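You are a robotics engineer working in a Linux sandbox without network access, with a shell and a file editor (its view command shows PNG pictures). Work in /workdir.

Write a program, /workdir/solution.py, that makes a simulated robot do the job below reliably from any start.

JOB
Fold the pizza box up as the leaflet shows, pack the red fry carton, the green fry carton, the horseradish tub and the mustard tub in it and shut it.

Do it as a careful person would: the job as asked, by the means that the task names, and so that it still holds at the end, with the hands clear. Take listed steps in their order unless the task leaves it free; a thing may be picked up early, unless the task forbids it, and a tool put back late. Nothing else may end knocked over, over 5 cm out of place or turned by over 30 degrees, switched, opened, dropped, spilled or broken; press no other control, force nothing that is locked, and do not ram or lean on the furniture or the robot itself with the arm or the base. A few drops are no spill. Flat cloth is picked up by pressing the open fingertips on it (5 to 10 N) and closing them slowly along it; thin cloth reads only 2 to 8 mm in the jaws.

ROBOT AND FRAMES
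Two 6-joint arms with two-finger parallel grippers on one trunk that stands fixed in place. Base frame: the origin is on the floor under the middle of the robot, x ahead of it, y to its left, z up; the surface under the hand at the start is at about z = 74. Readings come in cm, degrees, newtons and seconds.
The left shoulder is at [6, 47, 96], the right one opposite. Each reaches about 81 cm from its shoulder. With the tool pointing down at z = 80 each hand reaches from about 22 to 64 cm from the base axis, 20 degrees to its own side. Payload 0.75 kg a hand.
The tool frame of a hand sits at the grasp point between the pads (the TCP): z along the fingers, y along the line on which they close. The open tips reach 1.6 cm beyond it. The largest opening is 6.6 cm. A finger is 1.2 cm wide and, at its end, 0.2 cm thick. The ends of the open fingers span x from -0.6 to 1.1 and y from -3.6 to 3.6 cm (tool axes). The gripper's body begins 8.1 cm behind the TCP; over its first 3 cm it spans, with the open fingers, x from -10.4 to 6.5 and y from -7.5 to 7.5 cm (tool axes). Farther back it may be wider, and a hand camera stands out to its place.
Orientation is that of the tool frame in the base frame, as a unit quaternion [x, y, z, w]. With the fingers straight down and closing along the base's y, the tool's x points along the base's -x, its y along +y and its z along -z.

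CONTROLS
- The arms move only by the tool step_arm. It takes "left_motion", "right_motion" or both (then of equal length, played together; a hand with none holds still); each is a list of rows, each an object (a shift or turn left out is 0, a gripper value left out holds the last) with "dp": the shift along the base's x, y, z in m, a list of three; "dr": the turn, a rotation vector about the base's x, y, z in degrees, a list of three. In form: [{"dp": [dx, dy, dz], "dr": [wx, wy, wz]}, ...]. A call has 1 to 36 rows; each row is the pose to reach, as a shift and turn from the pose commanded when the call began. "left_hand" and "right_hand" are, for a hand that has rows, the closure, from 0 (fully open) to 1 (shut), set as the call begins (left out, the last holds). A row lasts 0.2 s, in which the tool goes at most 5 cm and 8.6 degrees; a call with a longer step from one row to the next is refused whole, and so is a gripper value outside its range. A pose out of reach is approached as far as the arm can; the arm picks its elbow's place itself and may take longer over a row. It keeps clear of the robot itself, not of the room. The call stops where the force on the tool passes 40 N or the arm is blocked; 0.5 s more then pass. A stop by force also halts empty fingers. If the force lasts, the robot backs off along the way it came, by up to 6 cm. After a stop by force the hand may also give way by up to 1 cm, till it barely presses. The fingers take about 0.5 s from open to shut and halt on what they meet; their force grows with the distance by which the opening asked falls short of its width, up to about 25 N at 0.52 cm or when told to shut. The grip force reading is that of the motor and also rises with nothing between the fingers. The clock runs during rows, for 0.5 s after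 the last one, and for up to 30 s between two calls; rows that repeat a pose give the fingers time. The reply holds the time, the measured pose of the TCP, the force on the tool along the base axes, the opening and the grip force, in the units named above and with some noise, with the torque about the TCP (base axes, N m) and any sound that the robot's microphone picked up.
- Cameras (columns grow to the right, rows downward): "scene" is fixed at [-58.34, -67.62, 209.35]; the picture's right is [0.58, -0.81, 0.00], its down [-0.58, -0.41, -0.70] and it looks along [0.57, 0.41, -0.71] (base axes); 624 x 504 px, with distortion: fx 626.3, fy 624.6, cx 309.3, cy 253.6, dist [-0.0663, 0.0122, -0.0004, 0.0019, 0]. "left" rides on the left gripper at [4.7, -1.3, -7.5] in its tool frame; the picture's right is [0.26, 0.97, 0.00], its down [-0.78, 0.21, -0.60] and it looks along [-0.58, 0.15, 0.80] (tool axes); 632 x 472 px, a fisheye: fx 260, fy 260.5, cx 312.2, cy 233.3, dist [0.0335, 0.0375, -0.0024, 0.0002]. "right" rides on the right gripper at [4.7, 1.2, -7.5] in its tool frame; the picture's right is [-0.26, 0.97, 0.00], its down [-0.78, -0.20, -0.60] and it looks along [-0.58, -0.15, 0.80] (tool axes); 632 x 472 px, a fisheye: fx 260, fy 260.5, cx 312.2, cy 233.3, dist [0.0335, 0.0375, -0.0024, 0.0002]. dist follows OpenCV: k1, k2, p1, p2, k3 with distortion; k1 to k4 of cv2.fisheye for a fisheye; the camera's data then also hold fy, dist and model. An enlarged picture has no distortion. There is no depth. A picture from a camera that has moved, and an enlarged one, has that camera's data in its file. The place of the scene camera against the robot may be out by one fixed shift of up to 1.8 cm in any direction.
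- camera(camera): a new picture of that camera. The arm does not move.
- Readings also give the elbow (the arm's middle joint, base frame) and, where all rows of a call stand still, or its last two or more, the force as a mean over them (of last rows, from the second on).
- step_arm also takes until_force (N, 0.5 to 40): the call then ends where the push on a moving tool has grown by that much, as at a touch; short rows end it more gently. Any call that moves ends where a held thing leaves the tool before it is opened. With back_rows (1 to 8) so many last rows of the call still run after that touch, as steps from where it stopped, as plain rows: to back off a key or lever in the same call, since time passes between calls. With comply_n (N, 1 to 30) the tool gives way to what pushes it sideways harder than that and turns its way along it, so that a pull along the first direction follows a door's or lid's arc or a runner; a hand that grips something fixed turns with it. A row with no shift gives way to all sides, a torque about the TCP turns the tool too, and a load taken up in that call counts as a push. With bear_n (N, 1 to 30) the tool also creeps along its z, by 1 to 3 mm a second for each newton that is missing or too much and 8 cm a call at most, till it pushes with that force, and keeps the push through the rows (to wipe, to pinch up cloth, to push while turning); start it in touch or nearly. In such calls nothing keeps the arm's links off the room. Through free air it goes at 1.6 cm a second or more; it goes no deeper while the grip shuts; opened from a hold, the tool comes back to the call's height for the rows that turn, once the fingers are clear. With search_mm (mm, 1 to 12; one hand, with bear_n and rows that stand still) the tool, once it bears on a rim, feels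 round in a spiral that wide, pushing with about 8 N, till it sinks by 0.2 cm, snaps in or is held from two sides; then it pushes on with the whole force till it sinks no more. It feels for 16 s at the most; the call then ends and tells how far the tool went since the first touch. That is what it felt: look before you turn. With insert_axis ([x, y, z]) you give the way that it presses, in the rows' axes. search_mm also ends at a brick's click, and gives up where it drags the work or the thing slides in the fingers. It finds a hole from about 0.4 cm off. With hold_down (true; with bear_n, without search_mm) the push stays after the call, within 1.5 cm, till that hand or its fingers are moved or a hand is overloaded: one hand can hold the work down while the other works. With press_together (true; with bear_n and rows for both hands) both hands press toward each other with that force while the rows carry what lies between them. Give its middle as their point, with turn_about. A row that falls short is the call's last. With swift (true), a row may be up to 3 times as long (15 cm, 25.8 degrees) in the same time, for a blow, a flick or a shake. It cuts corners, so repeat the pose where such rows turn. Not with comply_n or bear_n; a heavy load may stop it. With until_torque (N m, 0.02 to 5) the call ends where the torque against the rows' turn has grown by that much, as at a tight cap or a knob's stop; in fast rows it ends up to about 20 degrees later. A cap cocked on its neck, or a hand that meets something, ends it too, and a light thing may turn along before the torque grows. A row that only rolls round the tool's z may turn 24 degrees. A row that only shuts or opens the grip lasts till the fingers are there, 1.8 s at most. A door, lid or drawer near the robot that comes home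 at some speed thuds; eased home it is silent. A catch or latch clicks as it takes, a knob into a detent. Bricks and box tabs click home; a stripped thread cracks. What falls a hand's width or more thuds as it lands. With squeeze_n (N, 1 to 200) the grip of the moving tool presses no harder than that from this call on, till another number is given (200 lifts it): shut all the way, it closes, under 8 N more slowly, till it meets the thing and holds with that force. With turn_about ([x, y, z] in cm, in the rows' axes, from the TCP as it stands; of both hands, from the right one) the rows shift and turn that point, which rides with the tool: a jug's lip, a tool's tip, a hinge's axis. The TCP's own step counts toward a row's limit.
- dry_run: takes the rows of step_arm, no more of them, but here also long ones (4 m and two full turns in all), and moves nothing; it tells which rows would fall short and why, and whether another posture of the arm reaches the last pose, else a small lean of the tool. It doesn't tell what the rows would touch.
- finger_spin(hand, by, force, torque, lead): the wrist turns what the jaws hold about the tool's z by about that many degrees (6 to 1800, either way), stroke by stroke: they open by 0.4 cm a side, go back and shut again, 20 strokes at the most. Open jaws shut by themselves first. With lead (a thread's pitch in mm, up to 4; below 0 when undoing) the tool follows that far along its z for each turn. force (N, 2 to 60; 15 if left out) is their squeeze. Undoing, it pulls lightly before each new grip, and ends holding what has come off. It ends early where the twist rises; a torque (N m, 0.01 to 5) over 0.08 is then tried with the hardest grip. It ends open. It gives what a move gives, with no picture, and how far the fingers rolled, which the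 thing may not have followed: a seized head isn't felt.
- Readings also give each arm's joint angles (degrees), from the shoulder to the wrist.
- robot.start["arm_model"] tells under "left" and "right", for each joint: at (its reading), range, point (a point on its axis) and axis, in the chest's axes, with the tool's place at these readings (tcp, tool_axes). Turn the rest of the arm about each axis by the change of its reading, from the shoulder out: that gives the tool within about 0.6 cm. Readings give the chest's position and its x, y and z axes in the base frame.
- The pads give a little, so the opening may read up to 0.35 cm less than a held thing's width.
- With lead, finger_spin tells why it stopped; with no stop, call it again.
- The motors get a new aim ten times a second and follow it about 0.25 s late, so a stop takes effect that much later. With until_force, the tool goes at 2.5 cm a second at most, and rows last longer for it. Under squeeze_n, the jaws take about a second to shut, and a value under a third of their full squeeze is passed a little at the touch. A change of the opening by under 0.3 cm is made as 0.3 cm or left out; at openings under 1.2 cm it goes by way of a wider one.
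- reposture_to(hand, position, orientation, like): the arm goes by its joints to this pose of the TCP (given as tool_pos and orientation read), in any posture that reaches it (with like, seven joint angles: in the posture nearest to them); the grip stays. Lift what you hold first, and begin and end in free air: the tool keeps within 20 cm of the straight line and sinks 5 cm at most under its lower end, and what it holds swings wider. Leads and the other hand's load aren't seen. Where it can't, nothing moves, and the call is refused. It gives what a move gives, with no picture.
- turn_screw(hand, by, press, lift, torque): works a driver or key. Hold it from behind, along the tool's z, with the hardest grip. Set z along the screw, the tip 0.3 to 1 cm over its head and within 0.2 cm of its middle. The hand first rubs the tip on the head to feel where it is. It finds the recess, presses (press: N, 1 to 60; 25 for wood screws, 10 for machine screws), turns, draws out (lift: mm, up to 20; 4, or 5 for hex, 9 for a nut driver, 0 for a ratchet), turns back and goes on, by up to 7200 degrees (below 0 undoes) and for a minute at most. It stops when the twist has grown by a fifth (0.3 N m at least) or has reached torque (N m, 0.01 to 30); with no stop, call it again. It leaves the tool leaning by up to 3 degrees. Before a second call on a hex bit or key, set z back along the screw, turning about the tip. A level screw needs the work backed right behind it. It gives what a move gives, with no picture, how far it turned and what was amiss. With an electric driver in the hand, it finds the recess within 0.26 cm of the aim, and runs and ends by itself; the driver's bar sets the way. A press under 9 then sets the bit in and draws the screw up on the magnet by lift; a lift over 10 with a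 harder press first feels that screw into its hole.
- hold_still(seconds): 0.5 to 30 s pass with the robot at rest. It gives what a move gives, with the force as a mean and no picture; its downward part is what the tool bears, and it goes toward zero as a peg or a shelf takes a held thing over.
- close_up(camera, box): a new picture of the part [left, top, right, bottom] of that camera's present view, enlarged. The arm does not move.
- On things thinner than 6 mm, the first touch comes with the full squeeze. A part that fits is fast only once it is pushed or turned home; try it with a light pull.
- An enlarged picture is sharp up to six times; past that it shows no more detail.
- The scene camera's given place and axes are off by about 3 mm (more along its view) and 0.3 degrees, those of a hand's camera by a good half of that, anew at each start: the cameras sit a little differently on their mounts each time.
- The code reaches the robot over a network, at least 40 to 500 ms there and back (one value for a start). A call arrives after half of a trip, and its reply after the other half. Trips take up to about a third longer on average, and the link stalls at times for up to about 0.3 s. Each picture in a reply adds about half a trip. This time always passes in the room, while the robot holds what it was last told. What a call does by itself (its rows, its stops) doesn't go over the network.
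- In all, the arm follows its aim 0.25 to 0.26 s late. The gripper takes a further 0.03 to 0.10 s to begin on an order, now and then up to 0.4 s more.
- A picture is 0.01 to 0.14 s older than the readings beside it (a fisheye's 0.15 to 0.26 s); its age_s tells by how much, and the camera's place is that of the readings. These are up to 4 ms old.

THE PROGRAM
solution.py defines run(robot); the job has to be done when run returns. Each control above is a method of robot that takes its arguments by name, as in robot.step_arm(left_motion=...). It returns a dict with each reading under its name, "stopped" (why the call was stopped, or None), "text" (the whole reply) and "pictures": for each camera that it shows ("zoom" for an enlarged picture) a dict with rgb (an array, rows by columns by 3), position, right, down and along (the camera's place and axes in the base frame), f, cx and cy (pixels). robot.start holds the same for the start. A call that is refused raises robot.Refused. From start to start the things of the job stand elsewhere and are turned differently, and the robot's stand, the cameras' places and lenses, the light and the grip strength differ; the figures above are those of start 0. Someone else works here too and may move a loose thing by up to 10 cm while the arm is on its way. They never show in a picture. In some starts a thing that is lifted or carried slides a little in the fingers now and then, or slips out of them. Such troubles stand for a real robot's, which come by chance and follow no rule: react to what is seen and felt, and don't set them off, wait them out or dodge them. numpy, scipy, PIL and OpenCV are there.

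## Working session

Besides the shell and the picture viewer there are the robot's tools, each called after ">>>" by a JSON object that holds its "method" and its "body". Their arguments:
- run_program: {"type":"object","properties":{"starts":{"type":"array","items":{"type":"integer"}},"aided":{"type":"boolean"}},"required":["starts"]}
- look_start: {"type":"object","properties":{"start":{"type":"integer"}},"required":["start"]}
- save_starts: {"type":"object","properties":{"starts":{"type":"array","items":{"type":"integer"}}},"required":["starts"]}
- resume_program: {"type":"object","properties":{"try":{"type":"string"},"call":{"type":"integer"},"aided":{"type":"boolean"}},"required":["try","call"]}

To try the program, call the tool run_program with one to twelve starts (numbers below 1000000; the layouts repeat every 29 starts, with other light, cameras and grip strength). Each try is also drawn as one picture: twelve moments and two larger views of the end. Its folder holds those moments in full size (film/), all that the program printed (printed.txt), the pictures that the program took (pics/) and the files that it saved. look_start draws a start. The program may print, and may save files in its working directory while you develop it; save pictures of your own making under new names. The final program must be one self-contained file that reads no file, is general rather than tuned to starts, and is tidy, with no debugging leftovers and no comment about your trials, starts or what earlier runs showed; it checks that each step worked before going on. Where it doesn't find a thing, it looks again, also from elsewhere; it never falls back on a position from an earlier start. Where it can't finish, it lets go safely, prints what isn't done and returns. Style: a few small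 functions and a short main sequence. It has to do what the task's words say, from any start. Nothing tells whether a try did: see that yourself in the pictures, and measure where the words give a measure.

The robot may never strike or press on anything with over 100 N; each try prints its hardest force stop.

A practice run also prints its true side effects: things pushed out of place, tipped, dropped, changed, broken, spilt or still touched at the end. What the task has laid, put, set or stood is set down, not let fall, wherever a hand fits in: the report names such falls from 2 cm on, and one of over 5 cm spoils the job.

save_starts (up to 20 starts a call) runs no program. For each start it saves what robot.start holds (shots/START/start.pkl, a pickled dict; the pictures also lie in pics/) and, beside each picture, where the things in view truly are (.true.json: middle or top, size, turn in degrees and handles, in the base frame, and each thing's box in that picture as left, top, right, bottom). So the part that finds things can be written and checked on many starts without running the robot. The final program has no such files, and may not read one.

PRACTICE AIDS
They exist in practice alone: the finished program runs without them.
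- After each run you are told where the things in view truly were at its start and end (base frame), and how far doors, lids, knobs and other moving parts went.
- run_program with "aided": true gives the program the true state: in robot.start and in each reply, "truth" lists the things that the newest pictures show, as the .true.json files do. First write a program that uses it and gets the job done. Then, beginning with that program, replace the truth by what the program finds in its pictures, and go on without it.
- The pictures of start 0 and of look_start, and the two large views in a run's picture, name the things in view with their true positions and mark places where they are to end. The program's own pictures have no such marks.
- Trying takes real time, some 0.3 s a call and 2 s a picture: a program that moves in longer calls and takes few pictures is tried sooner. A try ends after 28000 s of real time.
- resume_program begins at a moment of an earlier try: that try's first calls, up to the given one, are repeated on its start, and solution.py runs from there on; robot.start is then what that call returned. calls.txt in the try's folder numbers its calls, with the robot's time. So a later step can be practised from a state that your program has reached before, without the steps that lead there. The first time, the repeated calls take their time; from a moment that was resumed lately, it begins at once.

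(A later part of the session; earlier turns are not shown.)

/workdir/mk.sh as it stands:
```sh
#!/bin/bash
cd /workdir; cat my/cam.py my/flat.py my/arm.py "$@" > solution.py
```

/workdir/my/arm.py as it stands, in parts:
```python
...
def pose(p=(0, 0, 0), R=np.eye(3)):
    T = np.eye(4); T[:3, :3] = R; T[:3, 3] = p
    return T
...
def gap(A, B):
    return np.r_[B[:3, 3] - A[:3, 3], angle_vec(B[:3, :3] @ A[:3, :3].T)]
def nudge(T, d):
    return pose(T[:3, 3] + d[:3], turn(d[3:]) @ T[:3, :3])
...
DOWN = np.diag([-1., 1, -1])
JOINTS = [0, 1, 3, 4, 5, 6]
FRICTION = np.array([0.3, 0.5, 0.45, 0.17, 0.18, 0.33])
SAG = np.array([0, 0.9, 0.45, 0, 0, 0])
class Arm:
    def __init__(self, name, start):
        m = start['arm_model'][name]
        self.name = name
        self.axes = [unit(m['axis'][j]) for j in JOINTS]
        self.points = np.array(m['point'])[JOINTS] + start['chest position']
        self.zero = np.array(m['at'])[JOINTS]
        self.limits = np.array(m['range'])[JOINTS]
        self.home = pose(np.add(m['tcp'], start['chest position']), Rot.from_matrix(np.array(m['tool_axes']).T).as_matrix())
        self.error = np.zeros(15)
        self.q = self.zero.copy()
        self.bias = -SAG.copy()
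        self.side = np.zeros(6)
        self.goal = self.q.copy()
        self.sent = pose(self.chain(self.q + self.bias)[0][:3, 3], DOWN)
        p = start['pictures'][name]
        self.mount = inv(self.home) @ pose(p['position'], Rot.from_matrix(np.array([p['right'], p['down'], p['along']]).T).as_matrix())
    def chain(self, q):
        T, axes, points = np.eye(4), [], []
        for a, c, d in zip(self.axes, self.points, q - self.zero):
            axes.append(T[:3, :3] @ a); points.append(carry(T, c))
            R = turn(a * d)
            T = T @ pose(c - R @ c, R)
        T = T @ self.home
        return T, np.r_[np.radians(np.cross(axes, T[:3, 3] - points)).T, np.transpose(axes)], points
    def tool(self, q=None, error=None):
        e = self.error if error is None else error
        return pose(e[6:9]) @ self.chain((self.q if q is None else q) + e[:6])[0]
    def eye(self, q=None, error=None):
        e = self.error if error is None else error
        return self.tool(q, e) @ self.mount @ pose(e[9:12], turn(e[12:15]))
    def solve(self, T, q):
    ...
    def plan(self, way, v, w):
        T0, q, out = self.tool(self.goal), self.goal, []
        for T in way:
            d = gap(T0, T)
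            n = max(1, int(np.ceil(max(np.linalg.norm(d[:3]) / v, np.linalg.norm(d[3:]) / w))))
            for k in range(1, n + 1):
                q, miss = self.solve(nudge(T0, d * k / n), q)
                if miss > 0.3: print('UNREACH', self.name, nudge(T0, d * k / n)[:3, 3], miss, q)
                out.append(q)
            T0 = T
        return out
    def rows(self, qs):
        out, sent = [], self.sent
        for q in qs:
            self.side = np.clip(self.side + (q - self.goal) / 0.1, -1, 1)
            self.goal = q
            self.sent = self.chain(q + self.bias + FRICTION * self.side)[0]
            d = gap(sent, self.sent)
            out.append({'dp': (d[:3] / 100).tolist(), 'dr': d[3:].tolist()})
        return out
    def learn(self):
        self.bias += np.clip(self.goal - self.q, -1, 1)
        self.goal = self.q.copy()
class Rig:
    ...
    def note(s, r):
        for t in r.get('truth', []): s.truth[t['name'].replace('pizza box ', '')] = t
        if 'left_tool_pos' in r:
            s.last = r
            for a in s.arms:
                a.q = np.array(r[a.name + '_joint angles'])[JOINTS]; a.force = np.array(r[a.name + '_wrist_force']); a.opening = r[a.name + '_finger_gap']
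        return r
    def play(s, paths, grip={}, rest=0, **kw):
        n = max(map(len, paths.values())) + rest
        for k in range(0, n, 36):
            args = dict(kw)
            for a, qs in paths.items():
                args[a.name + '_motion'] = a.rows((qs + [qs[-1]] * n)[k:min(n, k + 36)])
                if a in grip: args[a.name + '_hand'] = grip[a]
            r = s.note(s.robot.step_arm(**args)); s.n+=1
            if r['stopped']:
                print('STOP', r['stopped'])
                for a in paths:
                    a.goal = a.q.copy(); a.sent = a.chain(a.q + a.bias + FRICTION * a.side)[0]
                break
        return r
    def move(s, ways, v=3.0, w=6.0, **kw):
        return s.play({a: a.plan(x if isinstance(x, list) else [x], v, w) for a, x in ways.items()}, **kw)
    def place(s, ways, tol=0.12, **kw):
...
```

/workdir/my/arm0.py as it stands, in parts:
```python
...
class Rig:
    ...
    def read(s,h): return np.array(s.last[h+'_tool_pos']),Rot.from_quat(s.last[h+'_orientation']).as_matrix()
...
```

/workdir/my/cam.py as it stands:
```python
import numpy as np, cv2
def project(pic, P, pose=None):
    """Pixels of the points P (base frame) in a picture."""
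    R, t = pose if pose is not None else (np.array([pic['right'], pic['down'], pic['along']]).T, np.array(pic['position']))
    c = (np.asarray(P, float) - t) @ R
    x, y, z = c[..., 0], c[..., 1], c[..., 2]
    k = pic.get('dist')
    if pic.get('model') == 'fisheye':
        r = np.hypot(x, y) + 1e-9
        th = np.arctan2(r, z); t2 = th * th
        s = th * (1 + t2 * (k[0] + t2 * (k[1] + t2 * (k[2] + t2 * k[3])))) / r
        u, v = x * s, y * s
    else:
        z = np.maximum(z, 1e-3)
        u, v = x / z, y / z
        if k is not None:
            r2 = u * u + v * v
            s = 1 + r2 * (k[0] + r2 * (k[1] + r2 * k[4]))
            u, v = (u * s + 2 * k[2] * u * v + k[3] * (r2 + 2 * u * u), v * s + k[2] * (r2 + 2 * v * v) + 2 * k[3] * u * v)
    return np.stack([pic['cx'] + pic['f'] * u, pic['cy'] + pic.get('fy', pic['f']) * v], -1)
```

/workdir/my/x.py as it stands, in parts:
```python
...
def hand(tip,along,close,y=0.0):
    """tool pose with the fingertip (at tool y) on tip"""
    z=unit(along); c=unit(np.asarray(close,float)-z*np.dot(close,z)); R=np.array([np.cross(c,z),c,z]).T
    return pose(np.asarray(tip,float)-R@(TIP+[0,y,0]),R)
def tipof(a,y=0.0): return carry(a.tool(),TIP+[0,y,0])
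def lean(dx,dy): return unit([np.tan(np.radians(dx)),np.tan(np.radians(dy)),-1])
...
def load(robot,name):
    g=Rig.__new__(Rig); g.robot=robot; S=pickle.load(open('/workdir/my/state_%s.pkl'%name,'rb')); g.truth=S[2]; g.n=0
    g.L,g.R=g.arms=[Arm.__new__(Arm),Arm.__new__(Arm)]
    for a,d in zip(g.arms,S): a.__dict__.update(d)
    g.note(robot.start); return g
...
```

View /workdir/my/a.png

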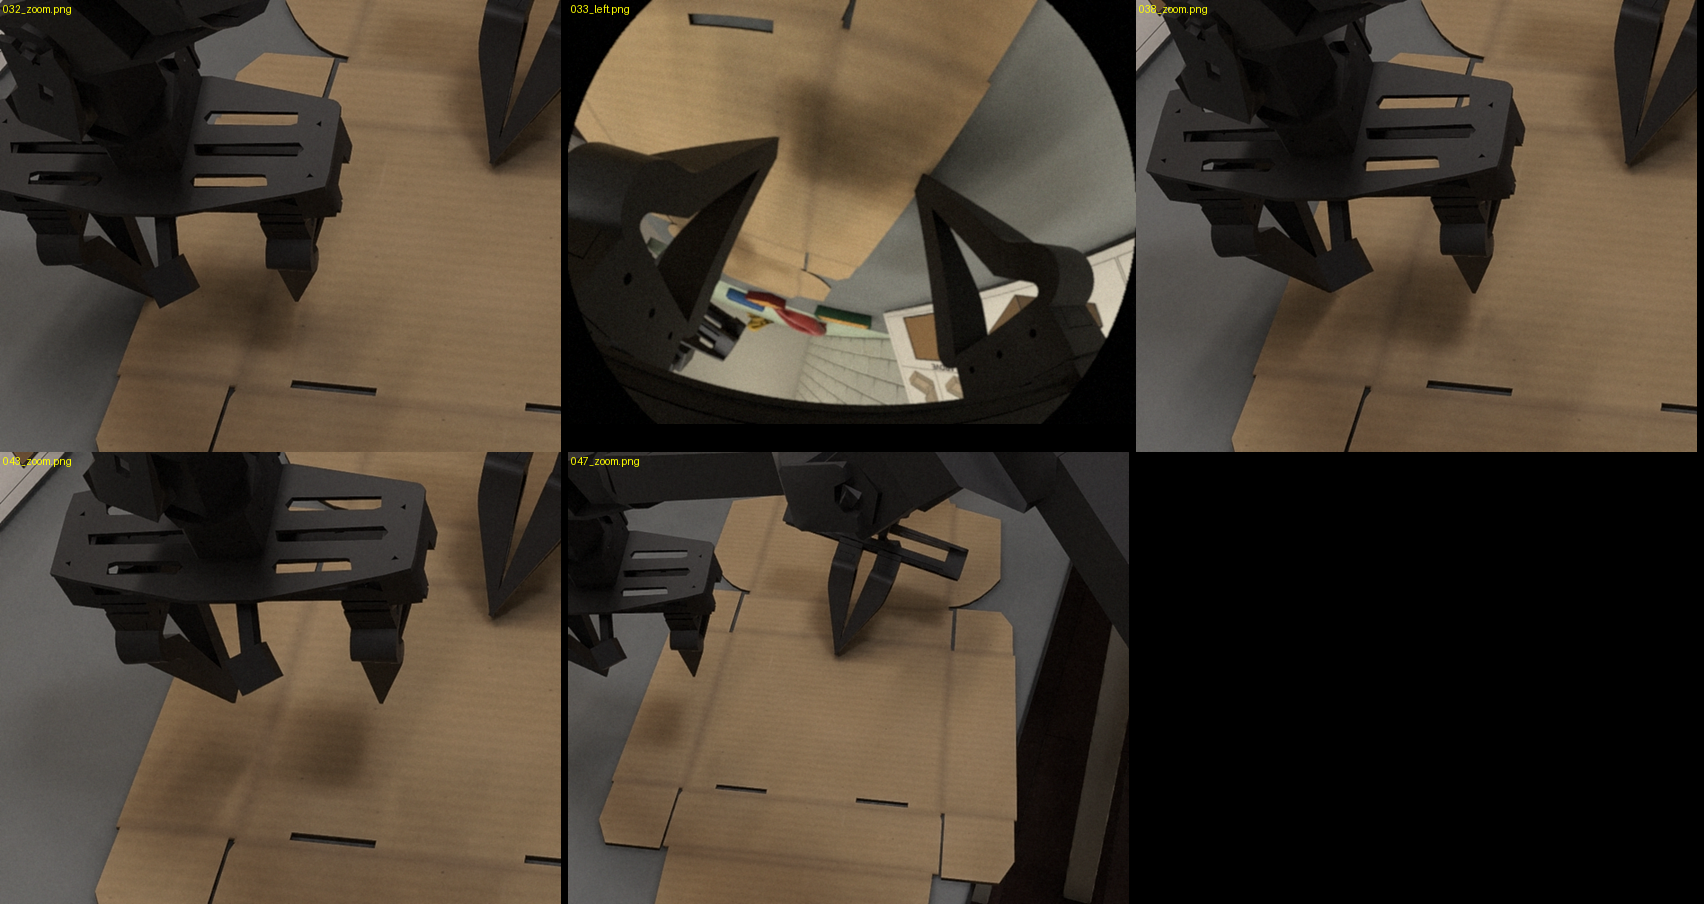

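```bash
cd /workdir; cat > my/t8.py <<'EOF'
import sys,pickle
exec(open('my/cam.py').read()); exec(open('my/flat.py').read()); exec(open('my/arm.py').read())
for f,s in (('runs/009_start4/log.pkl',4),('runs/009_start7/log.pkl',7)):
  log,model=pickle.load(open(f,'rb')); st=pickle.load(open(f'shots/{s}/start.pkl','rb'))
  for h in ('left','right'):
    a=Arm(h,st); L=[]
    for l in [l for l in log if l[0]==h]:
        if np.linalg.norm(l[4]-l[6])>1.8 or Rot.from_matrix(l[5]@l[7].T).magnitude()>0.07: break
        L.append(l)
    R00=L[0][5]; L=[l for l in L if l[3][5]>15]
    Js=[a.chain(np.array(l[3])[JOINTS])[1] for l in L]
    def res(x):
        out=[]
        for l,J in zip(L,Js):
            d=gap(pose(l[4],l[5]),pose(l[6]+x[6:9],l[7]@R00.T@DOWN))
            dq=np.linalg.solve(J,d); tau=np.exp(x[:6])*(dq+x[9:15])  # N cm
            Jr=J.copy(); Jr[:3]=J[:3]*180/np.pi
            out+=list(np.linalg.solve(Jr.T,tau)[:3]+np.array(l[8])*[1,1,1]*sg)
        return np.r_[out,(x[:6]-np.log([500,500,300,50,50,20]))*0.5,x[9:15]*2,(x[6:9]-[0,0,1])*2]
    for sg in (1,-1):
        r=least_squares(res,np.r_[np.log([500,500,300,50,50,20]),0,0,1,np.zeros(6)]); 
        if r.fun.std()<2.5: print(h,sg,'K N cm/deg',np.exp(r.x[:6]),r.x[6:9],r.x[9:],r.fun[:-15].std())
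EOF
python3 my/t8.py
```

```text
left 1 K N cm/deg [ 68.16 191.58 245.56   1.04  12.92   0.78] [ 0.07 -0.11  0.88] [-0.08  0.63  0.42  0.04 -0.56 -0.04] 1.409609381058713
right 1 K N cm/deg [ 67.07 224.   161.89   4.43   3.42   4.49] [0.44 0.25 0.75] [-0.09 -0.09  1.11 -0.32 -0.17  0.38] 1.537800566142698
left 1 K N cm/deg [ 79.9  199.86 219.61   1.43  19.74   1.51] [-0.08 -0.02  0.8 ] [-0.13  0.78  0.11 -0.13 -0.48  0.12] 1.427943381464398
right 1 K N cm/deg [ 68.75 197.5  204.09   7.46   4.33   6.44] [-0.01 -0.13  1.02] [ 0.17  0.99  0.21  0.12 -0.04 -0.09] 1.2665232448006754
```

```bash
cd /workdir; cat > my/e5.py <<'EOF'
def run(robot):
    g=load(robot,'c5'); L,R=g.arms; log=[]; rng=np.random.default_rng(0)
    for lv,rv_ in (((0,0),(0,0)),((15,-30),(20,30))):
        f=lambda d,r=(0,0,0):{L:nudge(hand((54,32,74),lean(*lv),(0,1,0)),np.r_[d,r]),R:nudge(hand((37,-30,74),lean(*rv_),(0,1,0)),np.r_[d,r])}
        g.place(f((0,0,3)),grip={L:1.,R:1.})
        g.move(f((0,0,-2)),v=1)
        for k in range(14):
            d=np.r_[rng.uniform(-1.2,1.2,2),rng.uniform(-3.5,-1.5)]
            r=g.move(f(d,rng.uniform(-3,3,3)),v=1,rest=4)
            for a in g.arms:
                qc=a.goal+a.bias+FRICTION*a.side; J=a.chain(a.q)[1].copy(); J[:3]*=180/np.pi
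                w=np.r_[r[a.name+'_mean force'],100*np.array(r[a.name+'_ft_torque'])]
                log.append((a.name,a.q-qc,J.T@w,w,tipof(a)))
        g.move(f((0,0,4)),v=1)
    for n in ('left','right'):
        X=np.array([l[1] for l in log if l[0]==n]);Y=np.array([l[2] for l in log if l[0]==n])
        for j in range(6):
            A=np.c_[X[:,j],np.arange(28)<14,np.arange(28)>=14]; x=np.linalg.lstsq(A,Y[:,j],rcond=None)[0]; print(n,j,x,'res',np.std(A@x-Y[:,j]).round(1),'range',X[:,j].min().round(1),X[:,j].max().round(1))
    for l in log[::5]: print(l[0],l[3],l[4])
EOF
./mk.sh my/x.py my/e5.py
```

```text
(no output)
```

>>> {"method": "resume_program", "body": {"try": "runs/011_start5", "call": 10, "aided": true}}

```text
start 5: the program crashed; ended at 29 s after 5 calls; force stops 2, the hardest at 52 N; side effects: none; picture: runs/012_start5/film.png
truly, at the start (base frame, cm): pizza box middle [41.1, 10.1, 74.1], turned -168.0 degrees; red fry carton middle [51.9, -34.3, 75.2], turned -29.0 degrees; pizza box inside top [41.2, 9.9, 74.3], turned -168.0 degrees; green fry carton middle [68.0, -22.2, 75.2], turned 116.0 degrees; horseradish tub middle [34.0, 35.9, 75.3], turned -116.0 degrees; mustard tub middle [47.6, 41.4, 75.3], turned 103.0 degrees; pizza box front wall middle [38.6, 22.1, 74.1], turned to -0.0 degrees (shut 90.0, open 0.0); pizza box wall top middle [38.0, 25.1, 74.1], turned to -0.0 degrees (shut 90.0, open 0.0); pizza box inner wall middle [37.4, 27.9, 74.1], turned to -0.0 degrees (shut 90.0, open 0.0); pizza box left front ear middle [50.2, 24.5, 74.1], turned to -0.0 degrees (shut 90.0, open 0.0); pizza box right front ear middle [27.1, 19.6, 74.1], turned to -0.0 degrees (shut 90.0, open 0.0); pizza box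 right back ear middle [32.1, -4.3, 74.1], turned to 0.0 degrees (shut 90.0, open 0.0); pizza box left side middle [52.7, 12.5, 74.1], turned to 0.0 degrees (shut 90.0, open 0.0); pizza box right lid wing middle [35.6, -16.1, 74.1], turned to 0.0 degrees (shut 90.0, open 0.0); pizza box right side middle [29.6, 7.6, 74.1], turned to 0.0 degrees (shut 90.0, open 0.0); pizza box back wall middle [43.7, -2.0, 74.1], turned to -0.0 degrees (shut 90.0, open 0.0)
truly, at the end (base frame, cm): pizza box middle [41.1, 10.1, 74.1], turned -168.0 degrees; red fry carton middle [51.9, -34.3, 75.2], turned -29.0 degrees; pizza box inside top [41.2, 9.9, 74.3], turned -168.0 degrees; green fry carton middle [68.0, -22.2, 75.2], turned 116.0 degrees; horseradish tub middle [34.0, 35.9, 75.3], turned -116.0 degrees; mustard tub middle [47.6, 41.4, 75.3], turned 103.0 degrees; pizza box left front ear middle [50.2, 24.5, 74.1], turned to -0.0 degrees (shut 90.0, open 0.0); pizza box lid flap middle [48.4, -24.7, 74.1], turned to 0.0 degrees (shut 90.0, open 0.0); pizza box right lid wing middle [35.6, -16.1, 74.1], turned to 0.0 degrees (shut 90.0, open 0.0); pizza box inner wall middle [37.4, 27.9, 74.1], turned to -0.0 degrees (shut 90.0, open 0.0); pizza box wall top middle [38.0, 25.1, 74.1], turned to -0.0 degrees (shut 90.0, open 0.0); pizza box lid middle [46.1, -13.6, 74.1], turned to 0.0 degrees (shut 90.0, open 0.0); pizza box front wall middle [38.6, 22.1, 74.1], turned to -0.0 degrees (shut 90.0, open 0.0); pizza box left side middle [52.7, 12.5, 74.1], turned to 0.0 degrees (shut 90.0, open 0.0); blue peg tin middle [47.0, -51.0, 75.5], turned -90.0 degrees; breaded fry middle [55.7, 56.7, 75.3], turned -89.0 degrees
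truly, parts that move: pizza box front wall turns from 90 (shut) to 0 (open) degrees: -0 at the start, -0 to -0 on the way, -0 at the end; pizza box wall top turns from 90 (shut) to 0 (open) degrees: -0 at the start, -0 to -0 on the way, -0 at the end; pizza box inner wall turns from 90 (shut) to 0 (open) degrees: -0 at the start, -0 to -0 on the way, -0 at the end; pizza box left front ear turns from 90 (shut) to 0 (open) degrees: -0 at the start, -0 to -0 on the way, -0 at the end; pizza box right front ear turns from 90 (shut) to 0 (open) degrees: -0 at the start, -0 to -0 on the way, -0 at the end; pizza box right back ear turns from 90 (shut) to 0 (open) degrees: 0 at the start, 0 to 0 on the way, 0 at the end; pizza box left side turns from 90 (shut) to 0 (open) degrees: 0 at the start, 0 to 0 on the way, 0 at the end; pizza box right lid wing turns from 90 (shut) to 0 (open) degrees: 0 at the start, 0 to 0 on the way, 0 at the end
STOP stopped in row 5 (right hand): the force on the tool passed its limit at 52 N (the readings are from after the stop); the commanded pose is now the measured one
STOP stopped in row 4 (right hand): the force on the tool passed its limit at 52 N (the readings are from after the stop); the commanded pose is now the measured one
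Traceback (most recent call last):
  File "solution.py", line 271, in run
    w=np.r_[r[a.name+'_mean force'],100*np.array(r[a.name+'_ft_torque'])]
            ~^^^^^^^^^^^^^^^^^^^^^^
KeyError: 'left_mean force'
```

```bash
cd /workdir; python3 - <<'EOF'
s=open('my/arm.py').read()
s=s.replace("SAG = np","STIFF = np.array([70., 200, 200, 17, 40, 18])\nSAG = np")
s=s.replace("        self.goal = self.q.copy()\n        self.sent","        self.goal = self.q.copy()\n        self.push = np.zeros(3)\n        self.sent")
s=s.replace("""    def rows(self, qs):
        out, sent = [], self.sent
        for q in qs:
""","""    def rows(self, qs):
        out, sent = [], self.sent
        for q, self.push in qs:
""")
s=s.replace("""            self.sent = self.chain(q + self.bias + FRICTION * self.side)[0]
            d =""","""            self.qc = q + self.bias + FRICTION * self.side + self.strain(q, self.push)
            self.sent = self.chain(self.qc)[0]
            d =""")
s=s.replace("""    def learn(self):""","""    def strain(self, q, force):
        T, J, _ = self.chain(q)
        return J.T @ np.r_[np.degrees(force), np.cross(T[:3, 2] * 1.6, force)] / STIFF
    def learn(self):""")
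s=s.replace("""        T0, q, out = self.tool(self.goal), self.goal, []
        for T in way:
            d = gap(T0, T)
            n = max(1, int(np.ceil(max(np.linalg.norm(d[:3]) / v, np.linalg.norm(d[3:]) / w))))""","""        T0, F0, q, out = self.tool(self.goal), self.push, self.goal, []
        for stop in way:
            T, F = stop if isinstance(stop, tuple) else (stop, np.zeros(3))
            d = gap(T0, T)
            n = max(1, int(np.ceil(max(np.linalg.norm(d[:3]) / v, np.linalg.norm(d[3:]) / w, np.linalg.norm(F - F0) / 3))))""")
s=s.replace("""                out.append(q)
            T0 = T""","""                out.append((q, F0 + (F - F0) * k / n))
            T0, F0 = T, np.asarray(F, float)""")
s=s.replace("a.goal = a.q.copy(); a.sent = a.chain(a.q + a.bias + FRICTION * a.side)[0]","a.goal = a.q.copy(); a.sent = a.chain(a.q)[0]; a.push = np.zeros(3)")
open('my/arm.py','w').write(s)
s=open('my/x.py').read()
s=s.replace("a.__dict__.update(d)","a.push=np.zeros(3); a.__dict__.update(d)")
open('my/x.py','w').write(s)
s=open('my/e5.py').read()
s=s.replace("g.move(f((0,0,-2)),v=1)","g.move({a:(T,np.array([0,0,-8.])) for a,T in f((0,0,0.3)).items()},v=1)")
s=s.replace("d=np.r_[rng.uniform(-1.2,1.2,2),rng.uniform(-3.5,-1.5)]","d=np.r_[rng.uniform(-5,5,2),rng.uniform(-20,-8)]")
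s=s.replace("r=g.move(f(d,rng.uniform(-3,3,3)),v=1,rest=4)","r=g.move({a:(T,d) for a,T in f((0,0,0.3),rng.uniform(-3,3,3)).items()},v=1,rest=4)")
s=s.replace("qc=a.goal+a.bias+FRICTION*a.side;","qc=a.qc;").replace("w,tipof(a)))","w,tipof(a),d))").replace("l[3],l[4])","l[3],l[4],l[5])")
open('my/e5.py','w').write(s)
EOF
./mk.sh my/x.py my/e5.py
```

```text
(no output)
```

>>> {"method": "resume_program", "body": {"try": "runs/011_start5", "call": 10, "aided": true}}

```text
start 5: the program crashed; ended at 27 s after 4 calls; force stops 1, the hardest at 40 N; side effects: none; picture: runs/013_start5/film.png
truly, at the start (base frame, cm): pizza box middle [41.1, 10.1, 74.1], turned -168.0 degrees; red fry carton middle [51.9, -34.3, 75.2], turned -29.0 degrees; pizza box inside top [41.2, 9.9, 74.3], turned -168.0 degrees; green fry carton middle [68.0, -22.2, 75.2], turned 116.0 degrees; horseradish tub middle [34.0, 35.9, 75.3], turned -116.0 degrees; mustard tub middle [47.6, 41.4, 75.3], turned 103.0 degrees; pizza box front wall middle [38.6, 22.1, 74.1], turned to -0.0 degrees (shut 90.0, open 0.0); pizza box wall top middle [38.0, 25.1, 74.1], turned to -0.0 degrees (shut 90.0, open 0.0); pizza box inner wall middle [37.4, 27.9, 74.1], turned to -0.0 degrees (shut 90.0, open 0.0); pizza box left front ear middle [50.2, 24.5, 74.1], turned to -0.0 degrees (shut 90.0, open 0.0); pizza box right front ear middle [27.1, 19.6, 74.1], turned to -0.0 degrees (shut 90.0, open 0.0); pizza box right back ear middle [32.1, -4.3, 74.1], turned to 0.0 degrees (shut 90.0, open 0.0); pizza box left side middle [52.7, 12.5, 74.1], turned to 0.0 degrees (shut 90.0, open 0.0); pizza box right lid wing middle [35.6, -16.1, 74.1], turned to 0.0 degrees (shut 90.0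, open 0.0); pizza box right side middle [29.6, 7.6, 74.1], turned to 0.0 degrees (shut 90.0, open 0.0); pizza box back wall middle [43.7, -2.0, 74.1], turned to -0.0 degrees (shut 90.0, open 0.0)
truly, at the end (base frame, cm): pizza box middle [41.1, 10.1, 74.1], turned -168.0 degrees; red fry carton middle [51.9, -34.3, 75.2], turned -29.0 degrees; pizza box inside top [41.2, 9.9, 74.3], turned -168.0 degrees; green fry carton middle [68.0, -22.2, 75.2], turned 116.0 degrees; horseradish tub middle [34.0, 35.9, 75.3], turned -116.0 degrees; mustard tub middle [47.6, 41.4, 75.3], turned 103.0 degrees; pizza box left front ear middle [50.2, 24.5, 74.1], turned to -0.0 degrees (shut 90.0, open 0.0); pizza box lid flap middle [48.4, -24.7, 74.1], turned to 0.0 degrees (shut 90.0, open 0.0); pizza box right lid wing middle [35.6, -16.1, 74.1], turned to 0.0 degrees (shut 90.0, open 0.0); pizza box inner wall middle [37.4, 27.9, 74.1], turned to -0.0 degrees (shut 90.0, open 0.0); pizza box wall top middle [38.0, 25.1, 74.1], turned to -0.0 degrees (shut 90.0, open 0.0); pizza box front wall middle [38.6, 22.1, 74.1], turned to -0.0 degrees (shut 90.0, open 0.0); pizza box lid middle [46.1, -13.6, 74.1], turned to 0.0 degrees (shut 90.0, open 0.0); pizza box left side middle [52.7, 12.5, 74.1], turned to 0.0 degrees (shut 90.0, open 0.0); blue peg tin middle [47.0, -51.0, 75.5], turned -90.0 degrees; breaded fry middle [55.7, 56.7, 75.3], turned -89.0 degrees
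truly, parts that move: pizza box front wall turns from 90 (shut) to 0 (open) degrees: -0 at the start, -0 to -0 on the way, -0 at the end; pizza box wall top turns from 90 (shut) to 0 (open) degrees: -0 at the start, -0 to -0 on the way, -0 at the end; pizza box inner wall turns from 90 (shut) to 0 (open) degrees: -0 at the start, -0 to -0 on the way, -0 at the end; pizza box left front ear turns from 90 (shut) to 0 (open) degrees: -0 at the start, -0 to -0 on the way, -0 at the end; pizza box right front ear turns from 90 (shut) to 0 (open) degrees: -0 at the start, -0 to -0 on the way, -0 at the end; pizza box right back ear turns from 90 (shut) to 0 (open) degrees: 0 at the start, 0 to 0 on the way, 0 at the end; pizza box left side turns from 90 (shut) to 0 (open) degrees: 0 at the start, 0 to 0 on the way, 0 at the end; pizza box right lid wing turns from 90 (shut) to 0 (open) degrees: 0 at the start, 0 to 0 on the way, 0 at the end
STOP stopped in row 4 (left hand): the force on the tool passed its limit at 40 N (the readings are from after the stop); the commanded pose is now the measured one
Traceback (most recent call last):
  File "solution.py", line 278, in run
    w=np.r_[r[a.name+'_mean force'],100*np.array(r[a.name+'_ft_torque'])]
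            ~^^^^^^^^^^^^^^^^^^^^^^
KeyError: 'left_mean force'
```

```bash
cd /workdir; sed -i 's/STIFF = np.array(\[70., 200, 200, 17, 40, 18\])/STIFF = np.array([100., 400, 400, 30, 65, 18])/' my/arm.py; sed -i "s/r\[a.name+'_mean force'\]/r.get(a.name+'_mean force',a.force)/; s/rng.uniform(-20,-8)/rng.uniform(-16,-6)/; s/rng.uniform(-3,3,3)/rng.uniform(-1.5,1.5,3)/; s/rng.uniform(-5,5,2)/rng.uniform(-4,4,2)/" my/e5.py; echo "    pickle.dump(log,open('log.pkl','wb'))" >> my/e5.py; ./mk.sh my/x.py my/e5.py
```

```text
(no output)
```

>>> {"method": "resume_program", "body": {"try": "runs/011_start5", "call": 10, "aided": true}}

```text
start 5: the program ran to its end; ended at 90 s after 37 calls; force stops 0; side effects: none; picture: runs/014_start5/film.png
truly, at the start (base frame, cm): pizza box middle [41.1, 10.1, 74.1], turned -168.0 degrees; red fry carton middle [51.9, -34.3, 75.2], turned -29.0 degrees; pizza box inside top [41.2, 9.9, 74.3], turned -168.0 degrees; green fry carton middle [68.0, -22.2, 75.2], turned 116.0 degrees; horseradish tub middle [34.0, 35.9, 75.3], turned -116.0 degrees; mustard tub middle [47.6, 41.4, 75.3], turned 103.0 degrees; pizza box front wall middle [38.6, 22.1, 74.1], turned to -0.0 degrees (shut 90.0, open 0.0); pizza box wall top middle [38.0, 25.1, 74.1], turned to -0.0 degrees (shut 90.0, open 0.0); pizza box inner wall middle [37.4, 27.9, 74.1], turned to -0.0 degrees (shut 90.0, open 0.0); pizza box left front ear middle [50.2, 24.5, 74.1], turned to -0.0 degrees (shut 90.0, open 0.0); pizza box right front ear middle [27.1, 19.6, 74.1], turned to -0.0 degrees (shut 90.0, open 0.0); pizza box right back ear middle [32.1, -4.3, 74.1], turned to 0.0 degrees (shut 90.0, open 0.0); pizza box left side middle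 [52.7, 12.5, 74.1], turned to 0.0 degrees (shut 90.0, open 0.0); pizza box right lid wing middle [35.6, -16.1, 74.1], turned to 0.0 degrees (shut 90.0, open 0.0); pizza box right side middle [29.6, 7.6, 74.1], turned to 0.0 degrees (shut 90.0, open 0.0); pizza box back wall middle [43.7, -2.0, 74.1], turned to -0.0 degrees (shut 90.0, open 0.0)
truly, at the end (base frame, cm): pizza box middle [41.1, 10.1, 74.1], turned -168.0 degrees; red fry carton middle [51.9, -34.3, 75.2], turned -29.0 degrees; pizza box inside top [41.2, 9.9, 74.3], turned -168.0 degrees; green fry carton middle [68.0, -22.2, 75.2], turned 116.0 degrees; horseradish tub middle [34.0, 35.9, 75.3], turned -116.0 degrees; mustard tub middle [47.6, 41.4, 75.3], turned 103.0 degrees; pizza box left front ear middle [50.2, 24.5, 74.1], turned to -0.0 degrees (shut 90.0, open 0.0); pizza box lid flap middle [48.4, -24.7, 74.1], turned to 0.0 degrees (shut 90.0, open 0.0); pizza box right lid wing middle [35.6, -16.1, 74.1], turned to 0.0 degrees (shut 90.0, open 0.0); pizza box inner wall middle [37.4, 27.9, 74.1], turned to -0.0 degrees (shut 90.0, open 0.0); pizza box wall top middle [38.0, 25.1, 74.1], turned to -0.0 degrees (shut 90.0, open 0.0); pizza box front wall middle [38.6, 22.1, 74.1], turned to -0.0 degrees (shut 90.0, open 0.0); pizza box lid middle [46.1, -13.6, 74.1], turned to 0.0 degrees (shut 90.0, open 0.0); pizza box left side middle [52.7, 12.5, 74.1], turned to 0.0 degrees (shut 90.0, open 0.0); blue peg tin middle [47.0, -51.0, 75.5], turned -90.0 degrees; breaded fry middle [55.7, 56.7, 75.3], turned -89.0 degrees
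truly, parts that move: pizza box front wall turns from 90 (shut) to 0 (open) degrees: -0 at the start, -0 to -0 on the way, -0 at the end; pizza box wall top turns from 90 (shut) to 0 (open) degrees: -0 at the start, -0 to -0 on the way, -0 at the end; pizza box inner wall turns from 90 (shut) to 0 (open) degrees: -0 at the start, -0 to -0 on the way, -0 at the end; pizza box left front ear turns from 90 (shut) to 0 (open) degrees: -0 at the start, -0 to -0 on the way, -0 at the end; pizza box right front ear turns from 90 (shut) to 0 (open) degrees: -0 at the start, -0 to -0 on the way, -0 at the end; pizza box right back ear turns from 90 (shut) to 0 (open) degrees: 0 at the start, 0 to 0 on the way, 0 at the end; pizza box left side turns from 90 (shut) to 0 (open) degrees: 0 at the start, 0 to 0 on the way, 0 at the end; pizza box right lid wing turns from 90 (shut) to 0 (open) degrees: 0 at the start, 0 to 0 on the way, 0 at the end
left 0 [136.69   0.47   2.97] res 34.2 range -2.5 2.6
left 1 [ 186.09 -539.05 -437.55] res 132.8 range -1.0 1.0
left 2 [ 425.94 -140.34 -148.57] res 83.6 range -1.1 1.0
left 3 [90.32 -1.75 11.65] res 28.7 range -1.1 1.6
left 4 [79.94  1.97 44.89] res 120.9 range -1.4 1.8
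left 5 [15.27  3.58 13.06] res 10.1 range -0.9 0.6
right 0 [134.43   6.8   31.7 ] res 24.7 range -2.3 1.5
right 1 [ 266.88 -276.29 -263.83] res 101.1 range -1.0 1.3
right 2 [ 420.76 -158.15  -34.17] res 71.5 range -1.5 1.2
right 3 [53.18 -5.46  4.  ] res 31.7 range -1.3 1.1
right 4 [136.75   3.    10.73] res 78.1 range -0.8 1.8
right 5 [-3.39 -2.53  1.51] res 7.4 range -1.6 0.6
left [-12.2    6.03  20.36  12.   -10.   -14.  ] [53.75 32.12 73.9 ] [  1.1   -1.84 -15.59]
right [-7.94 -0.77  5.96 16.    0.    0.  ] [ 37.18 -30.78  73.9 ] [ 2.86 -3.73 -8.7 ]
left [ 4.5  -1.28 12.02 14.   15.    9.  ] [53.73 32.14 73.84] [  1.51  -0.89 -14.65]
right [ 3.4   7.88  1.15  3.    7.   -7.  ] [ 36.6  -29.87  73.88] [  0.75  -1.3  -12.08]
left [  3.64   4.09  12.32  21.    -2.   -25.  ] [53.84 32.45 73.93] [ -0.76  -2.41 -15.09]
right [  1.08  -4.2    8.59 -25.    25.     5.  ] [ 36.32 -30.3   73.95] [ -0.48   3.64 -11.  ]
left [-15.38  -4.44  20.38 -18.     7.    16.  ] [53.68 32.28 74.02] [  3.42   3.74 -15.85]
right [-10.61  -6.74  12.34  14.    12.     8.  ] [ 36.58 -30.32  74.14] [  2.42   3.39 -13.34]
left [ 7.66  1.79  2.76 -5.   19.   -5.  ] [53.79 32.26 74.16] [-1.25 -0.56 -6.34]
right [-6.57  0.47 11.8   3.    8.   -5.  ] [ 37.17 -30.42  74.12] [  2.48   0.48 -13.12]
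left [ 13.55  -2.26   8.39   6.   -28.    25.  ] [53.72 32.24 74.21] [ -3.92  -1.08 -15.21]
right [ -5.16  -8.35  12.42 -20.    10.    -9.  ] [ 37.23 -30.55  74.17] [-0.09  3.81 -8.24]
```

```bash
cd /workdir; python3 - <<'EOF'
import pickle,numpy as np
np.set_printoptions(precision=2,suppress=True,linewidth=200)
log=pickle.load(open('runs/014_start5/log.pkl','rb'))
for l in [l for l in log if l[0]=='left'][:14]: print(l[1],l[2].round(0),l[4],l[5])
EOF
```

```text
[-0.49 -0.95  0.17 -0.83  0.47 -0.1 ] [ -92. -764.  -18.  -50.  258.  -14.] [53.75 32.12 73.9 ] [  1.1   -1.84 -15.59]
[ 0.81 -0.36  0.35  0.93  0.12 -0.3 ] [ 148. -416.   29.   73.  168.   15.] [53.74 32.17 73.89] [  0.85   1.84 -10.56]
[-1.4   0.98  0.07 -0.85  1.35 -0.14] [-212. -444. -239.  -75.    9.    4.] [53.76 32.05 73.9 ] [ 2.86 -3.73 -8.7 ]
[-0.5  -0.24 -0.88  0.01 -0.28 -0.52] [ -95. -701. -531.  -15. -140.   -5.] [53.75 32.1  73.94] [ -1.6   -0.62 -15.72]
[-0.71  0.25  0.64  0.13  0.53 -0.72] [ -78. -221.  178.  -31.  210.   -7.] [53.74 32.08 73.93] [ 0.92 -0.93 -6.03]
[ 0.04 -0.   -0.19 -0.31  0.3   0.16] [ -16. -685. -455.   -2.  -79.    9.] [53.73 32.14 73.84] [  1.51  -0.89 -14.65]
[ 1.56  0.88 -0.17  0.79 -0.04 -0.5 ] [ 247. -221. -225.   92.  -94.    4.] [53.81 32.53 73.93] [-0.11  3.12 -6.66]
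[-1.37  0.49 -0.72 -0.2   0.98 -0.86] [-155. -592. -412.  -58.  -74.  -11.] [53.86 32.5  73.93] [  0.75  -1.3  -12.08]
[ 0.78 -0.13 -0.2   0.33 -0.61 -0.19] [  99. -326.  -75.   38.   50.    5.] [53.75 32.53 73.89] [-3.33  2.66 -8.13]
[-2.51  0.44 -0.73 -0.88  0.43 -0.25] [-331. -610. -484. -111. -126.   -4.] [53.81 32.44 73.93] [ -1.31  -2.8  -11.5 ]
[-1.57 -0.13 -0.61 -1.14  0.15 -0.67] [-227. -666. -390. -107.  -49.  -25.] [53.84 32.45 73.93] [ -0.76  -2.41 -15.09]
[ 1.42 -0.73 -0.24  0.62 -0.79  0.03] [ 200. -659. -254.   81.   38.    8.] [53.83 32.56 73.89] [ -2.4    3.54 -12.35]
[ 1.4  -0.41 -0.06  0.8  -0.1  -0.34] [ 183. -524.  -98.   69.  111.   -5.] [53.82 32.51 73.89] [ -0.48   3.64 -11.  ]
[-0.11  0.66 -0.25 -0.27  1.84  0.14] [ -26. -578. -198.   -5.   92.   10.] [53.85 32.52 73.93] [ 3.59 -0.32 -8.42]
```

```bash
cd /workdir; cat > my/e6.py <<'EOF'
def run(robot):
    g=load(robot,'c5'); L,R=g.arms; a=L
    f=lambda z: hand((54,32,74+z),lean(0,0),(0,1,0))
    def sweep(j,steps):
        q0=a.qc.copy()
        for d in steps:
            qc=q0+np.eye(6)[j]*d; T=a.chain(qc)[0]; dd=gap(a.sent,T); a.sent=T
            r=g.note(robot.step_arm(left_motion=[{'dp':(dd[:3]/100).tolist(),'dr':dd[3:].tolist()}]*5))
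            J=a.chain(a.q)[1].copy(); J[:3]*=180/np.pi
            w=np.r_[r['left_mean force'],100*np.array(r['left_ft_torque'])]
            print(j,d,a.q-qc,(J.T@w).round(0),w[:3],tipof(a))
    g.place({L:f(5)},grip={L:1.})
    sweep(1,[0.5,1,1.5,1,0.5,0,-0.5,0])
    g.move({L:f(2)}); g.move({L:(f(0),np.array([0,0,-12.]))},v=1)
    sweep(1,[0,0.5,1,0.5,0,-0.5,0]); sweep(4,[1,2,1,0,-1,0]); sweep(3,[1,0,-1,0])
EOF
./mk.sh my/x.py my/e6.py
```

```text
(no output)
```

>>> {"method": "resume_program", "body": {"try": "runs/011_start5", "call": 10}}

```text
start 5: the program ran to its end; ended at 68 s after 30 calls; force stops 0; side effects: none; picture: runs/015_start5/film.png
truly, at the start (base frame, cm): pizza box middle [41.1, 10.1, 74.1], turned -168.0 degrees; red fry carton middle [51.9, -34.3, 75.2], turned -29.0 degrees; pizza box inside top [41.2, 9.9, 74.3], turned -168.0 degrees; green fry carton middle [68.0, -22.2, 75.2], turned 116.0 degrees; horseradish tub middle [34.0, 35.9, 75.3], turned -116.0 degrees; mustard tub middle [47.6, 41.4, 75.3], turned 103.0 degrees; pizza box front wall middle [38.6, 22.1, 74.1], turned to -0.0 degrees (shut 90.0, open 0.0); pizza box wall top middle [38.0, 25.1, 74.1], turned to -0.0 degrees (shut 90.0, open 0.0); pizza box inner wall middle [37.4, 27.9, 74.1], turned to -0.0 degrees (shut 90.0, open 0.0); pizza box left front ear middle [50.2, 24.5, 74.1], turned to -0.0 degrees (shut 90.0, open 0.0); pizza box right front ear middle [27.1, 19.6, 74.1], turned to -0.0 degrees (shut 90.0, open 0.0); pizza box right back ear middle [32.1, -4.3, 74.1], turned to 0.0 degrees (shut 90.0, open 0.0); pizza box left side middle [52.7, 12.5, 74.1], turned to 0.0 degrees (shut 90.0, open 0.0); pizza box right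 lid wing middle [35.6, -16.1, 74.1], turned to 0.0 degrees (shut 90.0, open 0.0); pizza box right side middle [29.6, 7.6, 74.1], turned to 0.0 degrees (shut 90.0, open 0.0); pizza box back wall middle [43.7, -2.0, 74.1], turned to -0.0 degrees (shut 90.0, open 0.0)
truly, at the end (base frame, cm): pizza box middle [41.1, 10.1, 74.1], turned -168.0 degrees; red fry carton middle [51.9, -34.3, 75.2], turned -29.0 degrees; pizza box inside top [41.2, 9.9, 74.3], turned -168.0 degrees; green fry carton middle [68.0, -22.2, 75.2], turned 116.0 degrees; horseradish tub middle [34.0, 35.9, 75.3], turned -116.0 degrees; mustard tub middle [47.6, 41.4, 75.3], turned 103.0 degrees; pizza box left front ear middle [50.2, 24.5, 74.1], turned to -0.0 degrees (shut 90.0, open 0.0); pizza box right lid wing middle [35.6, -16.1, 74.1], turned to 0.0 degrees (shut 90.0, open 0.0); pizza box inner wall middle [37.4, 27.9, 74.1], turned to -0.0 degrees (shut 90.0, open 0.0); pizza box wall top middle [38.0, 25.1, 74.1], turned to -0.0 degrees (shut 90.0, open 0.0); pizza box front wall middle [38.6, 22.1, 74.1], turned to -0.0 degrees (shut 90.0, open 0.0); pizza box right back ear middle [32.1, -4.3, 74.1], turned to 0.0 degrees (shut 90.0, open 0.0); pizza box left side middle [52.7, 12.5, 74.1], turned to 0.0 degrees (shut 90.0, open 0.0); pizza box lid middle [46.1, -13.6, 74.1], turned to 0.0 degrees (shut 90.0, open 0.0); pizza box back wall middle [43.7, -2.0, 74.1], turned to -0.0 degrees (shut 90.0, open 0.0); pizza box lid flap middle [48.4, -24.7, 74.1], turned to 0.0 degrees (shut 90.0, open 0.0)
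truly, parts that move: pizza box front wall turns from 90 (shut) to 0 (open) degrees: -0 at the start, -0 to -0 on the way, -0 at the end; pizza box wall top turns from 90 (shut) to 0 (open) degrees: -0 at the start, -0 to -0 on the way, -0 at the end; pizza box inner wall turns from 90 (shut) to 0 (open) degrees: -0 at the start, -0 to -0 on the way, -0 at the end; pizza box left front ear turns from 90 (shut) to 0 (open) degrees: -0 at the start, -0 to -0 on the way, -0 at the end; pizza box right front ear turns from 90 (shut) to 0 (open) degrees: -0 at the start, -0 to -0 on the way, -0 at the end; pizza box right back ear turns from 90 (shut) to 0 (open) degrees: 0 at the start, 0 to 0 on the way, 0 at the end; pizza box left side turns from 90 (shut) to 0 (open) degrees: 0 at the start, 0 to 0 on the way, 0 at the end; pizza box right lid wing turns from 90 (shut) to 0 (open) degrees: 0 at the start, 0 to 0 on the way, 0 at the end
.   8. -61.   5.] [ 3.13 -1.29 -2.51] [53.92 32.19 77.81]
1 0 [ 0.05  2.1   0.59  0.05 -0.06 -0.35] [ 12. 160. -12.   9. -80.   7.] [ 3.13 -1.37 -4.52] [53.98 32.17 77.86]
1 -0.5 [ 0.05  2.1   0.59  0.15 -0.06 -0.35] [   7.  151.  -61.    2. -107.    5.] [ 4.93 -1.8  -4.7 ] [54.13 32.1  78.29]
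1 0 [ 0.05  1.5   0.59  0.05  0.04 -0.35] [ 11.  65. -26.  15. -37.   7.] [ 2.3  -1.09 -1.82] [54.13 32.13 78.38]
1 0 [-0.02 -1.1  -0.3  -0.01  0.94 -0.3 ] [  -0. -969. -282.   -7.  146.   -1.] [-6.63  2.16 22.27] [53.39 31.97 73.9 ]
1 0.5 [-0.02 -1.6  -0.3  -0.01  0.94 -0.3 ] [   -6. -1088.  -254.    -0.   219.     0.] [-9.33  3.12 26.11] [53.39 31.97 73.9 ]
1 1 [-0.02 -2.1  -0.3  -0.01  0.94 -0.3 ] [  -14. -1288.  -425.    -8.   178.     2.] [-6.43  2.32 29.24] [53.39 31.97 73.9 ]
1 0.5 [-0.02 -1.6  -0.3   0.09  1.04 -0.3 ] [   2. -991. -130.   -6.  257.   -1.] [-12.6    4.03  24.97] [53.34 31.95 73.9 ]
1 0 [-0.02 -1.1  -0.3   0.09  1.04 -0.3 ] [  -8. -897. -186.   -2.  183.   -3.] [-8.91  3.11 21.59] [53.34 31.95 73.9 ]
1 -0.5 [-0.02 -0.6  -0.3   0.09  1.04 -0.3 ] [  -4. -874. -332.   -5.   84.   -3.] [-2.96  1.09 19.11] [53.34 31.95 73.9 ]
1 0 [-0.02 -1.2  -0.1   0.09  0.84 -0.3 ] [  -10. -1111.  -465.     2.    56.    -0.] [-2.81  1.12 23.29] [53.32 31.96 73.9 ]
4 1 [-0.02 -1.1  -0.2  -0.01 -0.06 -0.2 ] [   1. -847. -203.    4.  151.   -0.] [-7.6   2.43 19.96] [53.32 31.99 73.86]
4 2 [-0.02 -0.9  -0.8  -0.01 -0.36 -0.2 ] [  -6. -798. -302.   -2.   55.   -2.] [-3.44  1.27 16.97] [53.38 31.97 73.94]
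4 1 [-0.02 -0.9  -0.8  -0.01  0.64 -0.2 ] [ -10. -925. -388.  -12.   58.   -4.] [-1.96  0.93 19.54] [53.38 31.97 73.94]
4 0 [-0.02 -1.   -0.6  -0.01  1.34 -0.2 ] [   -6. -1075.  -440.    -2.    95.    -4.] [-2.14  0.89 23.27] [53.4  31.97 73.94]
4 -1 [-0.02 -1.1  -0.4  -0.01  2.04 -0.2 ] [   -2. -1092.  -325.    -5.   189.     1.] [-6.42  2.09 25.55] [53.41 31.96 73.94]
4 0 [-0.02 -1.2  -0.2  -0.01  0.84 -0.2 ] [    6. -1049.  -410.     0.    70.    -3.] [-3.84  1.18 22.34] [53.39 31.97 73.94]
3 1 [-0.32 -1.1  -0.2  -0.21  0.84 -0.4 ] [ -34. -962. -242.  -19.  175.   -1.] [-7.6   3.17 22.73] [53.36 31.99 73.85]
3 0 [-0.12 -1.1  -0.2   0.39  0.84 -0.3 ] [ -10. -974. -302.   11.  146.    7.] [-5.59  1.86 22.38] [53.34 31.94 73.85]
3 -1 [ 0.08 -1.1  -0.2   0.59  0.94 -0.3 ] [  28. -877.  -41.   17.  282.    4.] [-13.92   3.8   23.23] [53.33 32.03 73.86]
3 0 [ 0.08 -1.1  -0.3  -0.31  0.94 -0.3 ] [  -8. -988. -254.  -21.  177.  -12.] [-7.74  2.91 23.28] [53.39 31.98 73.9 ]
```

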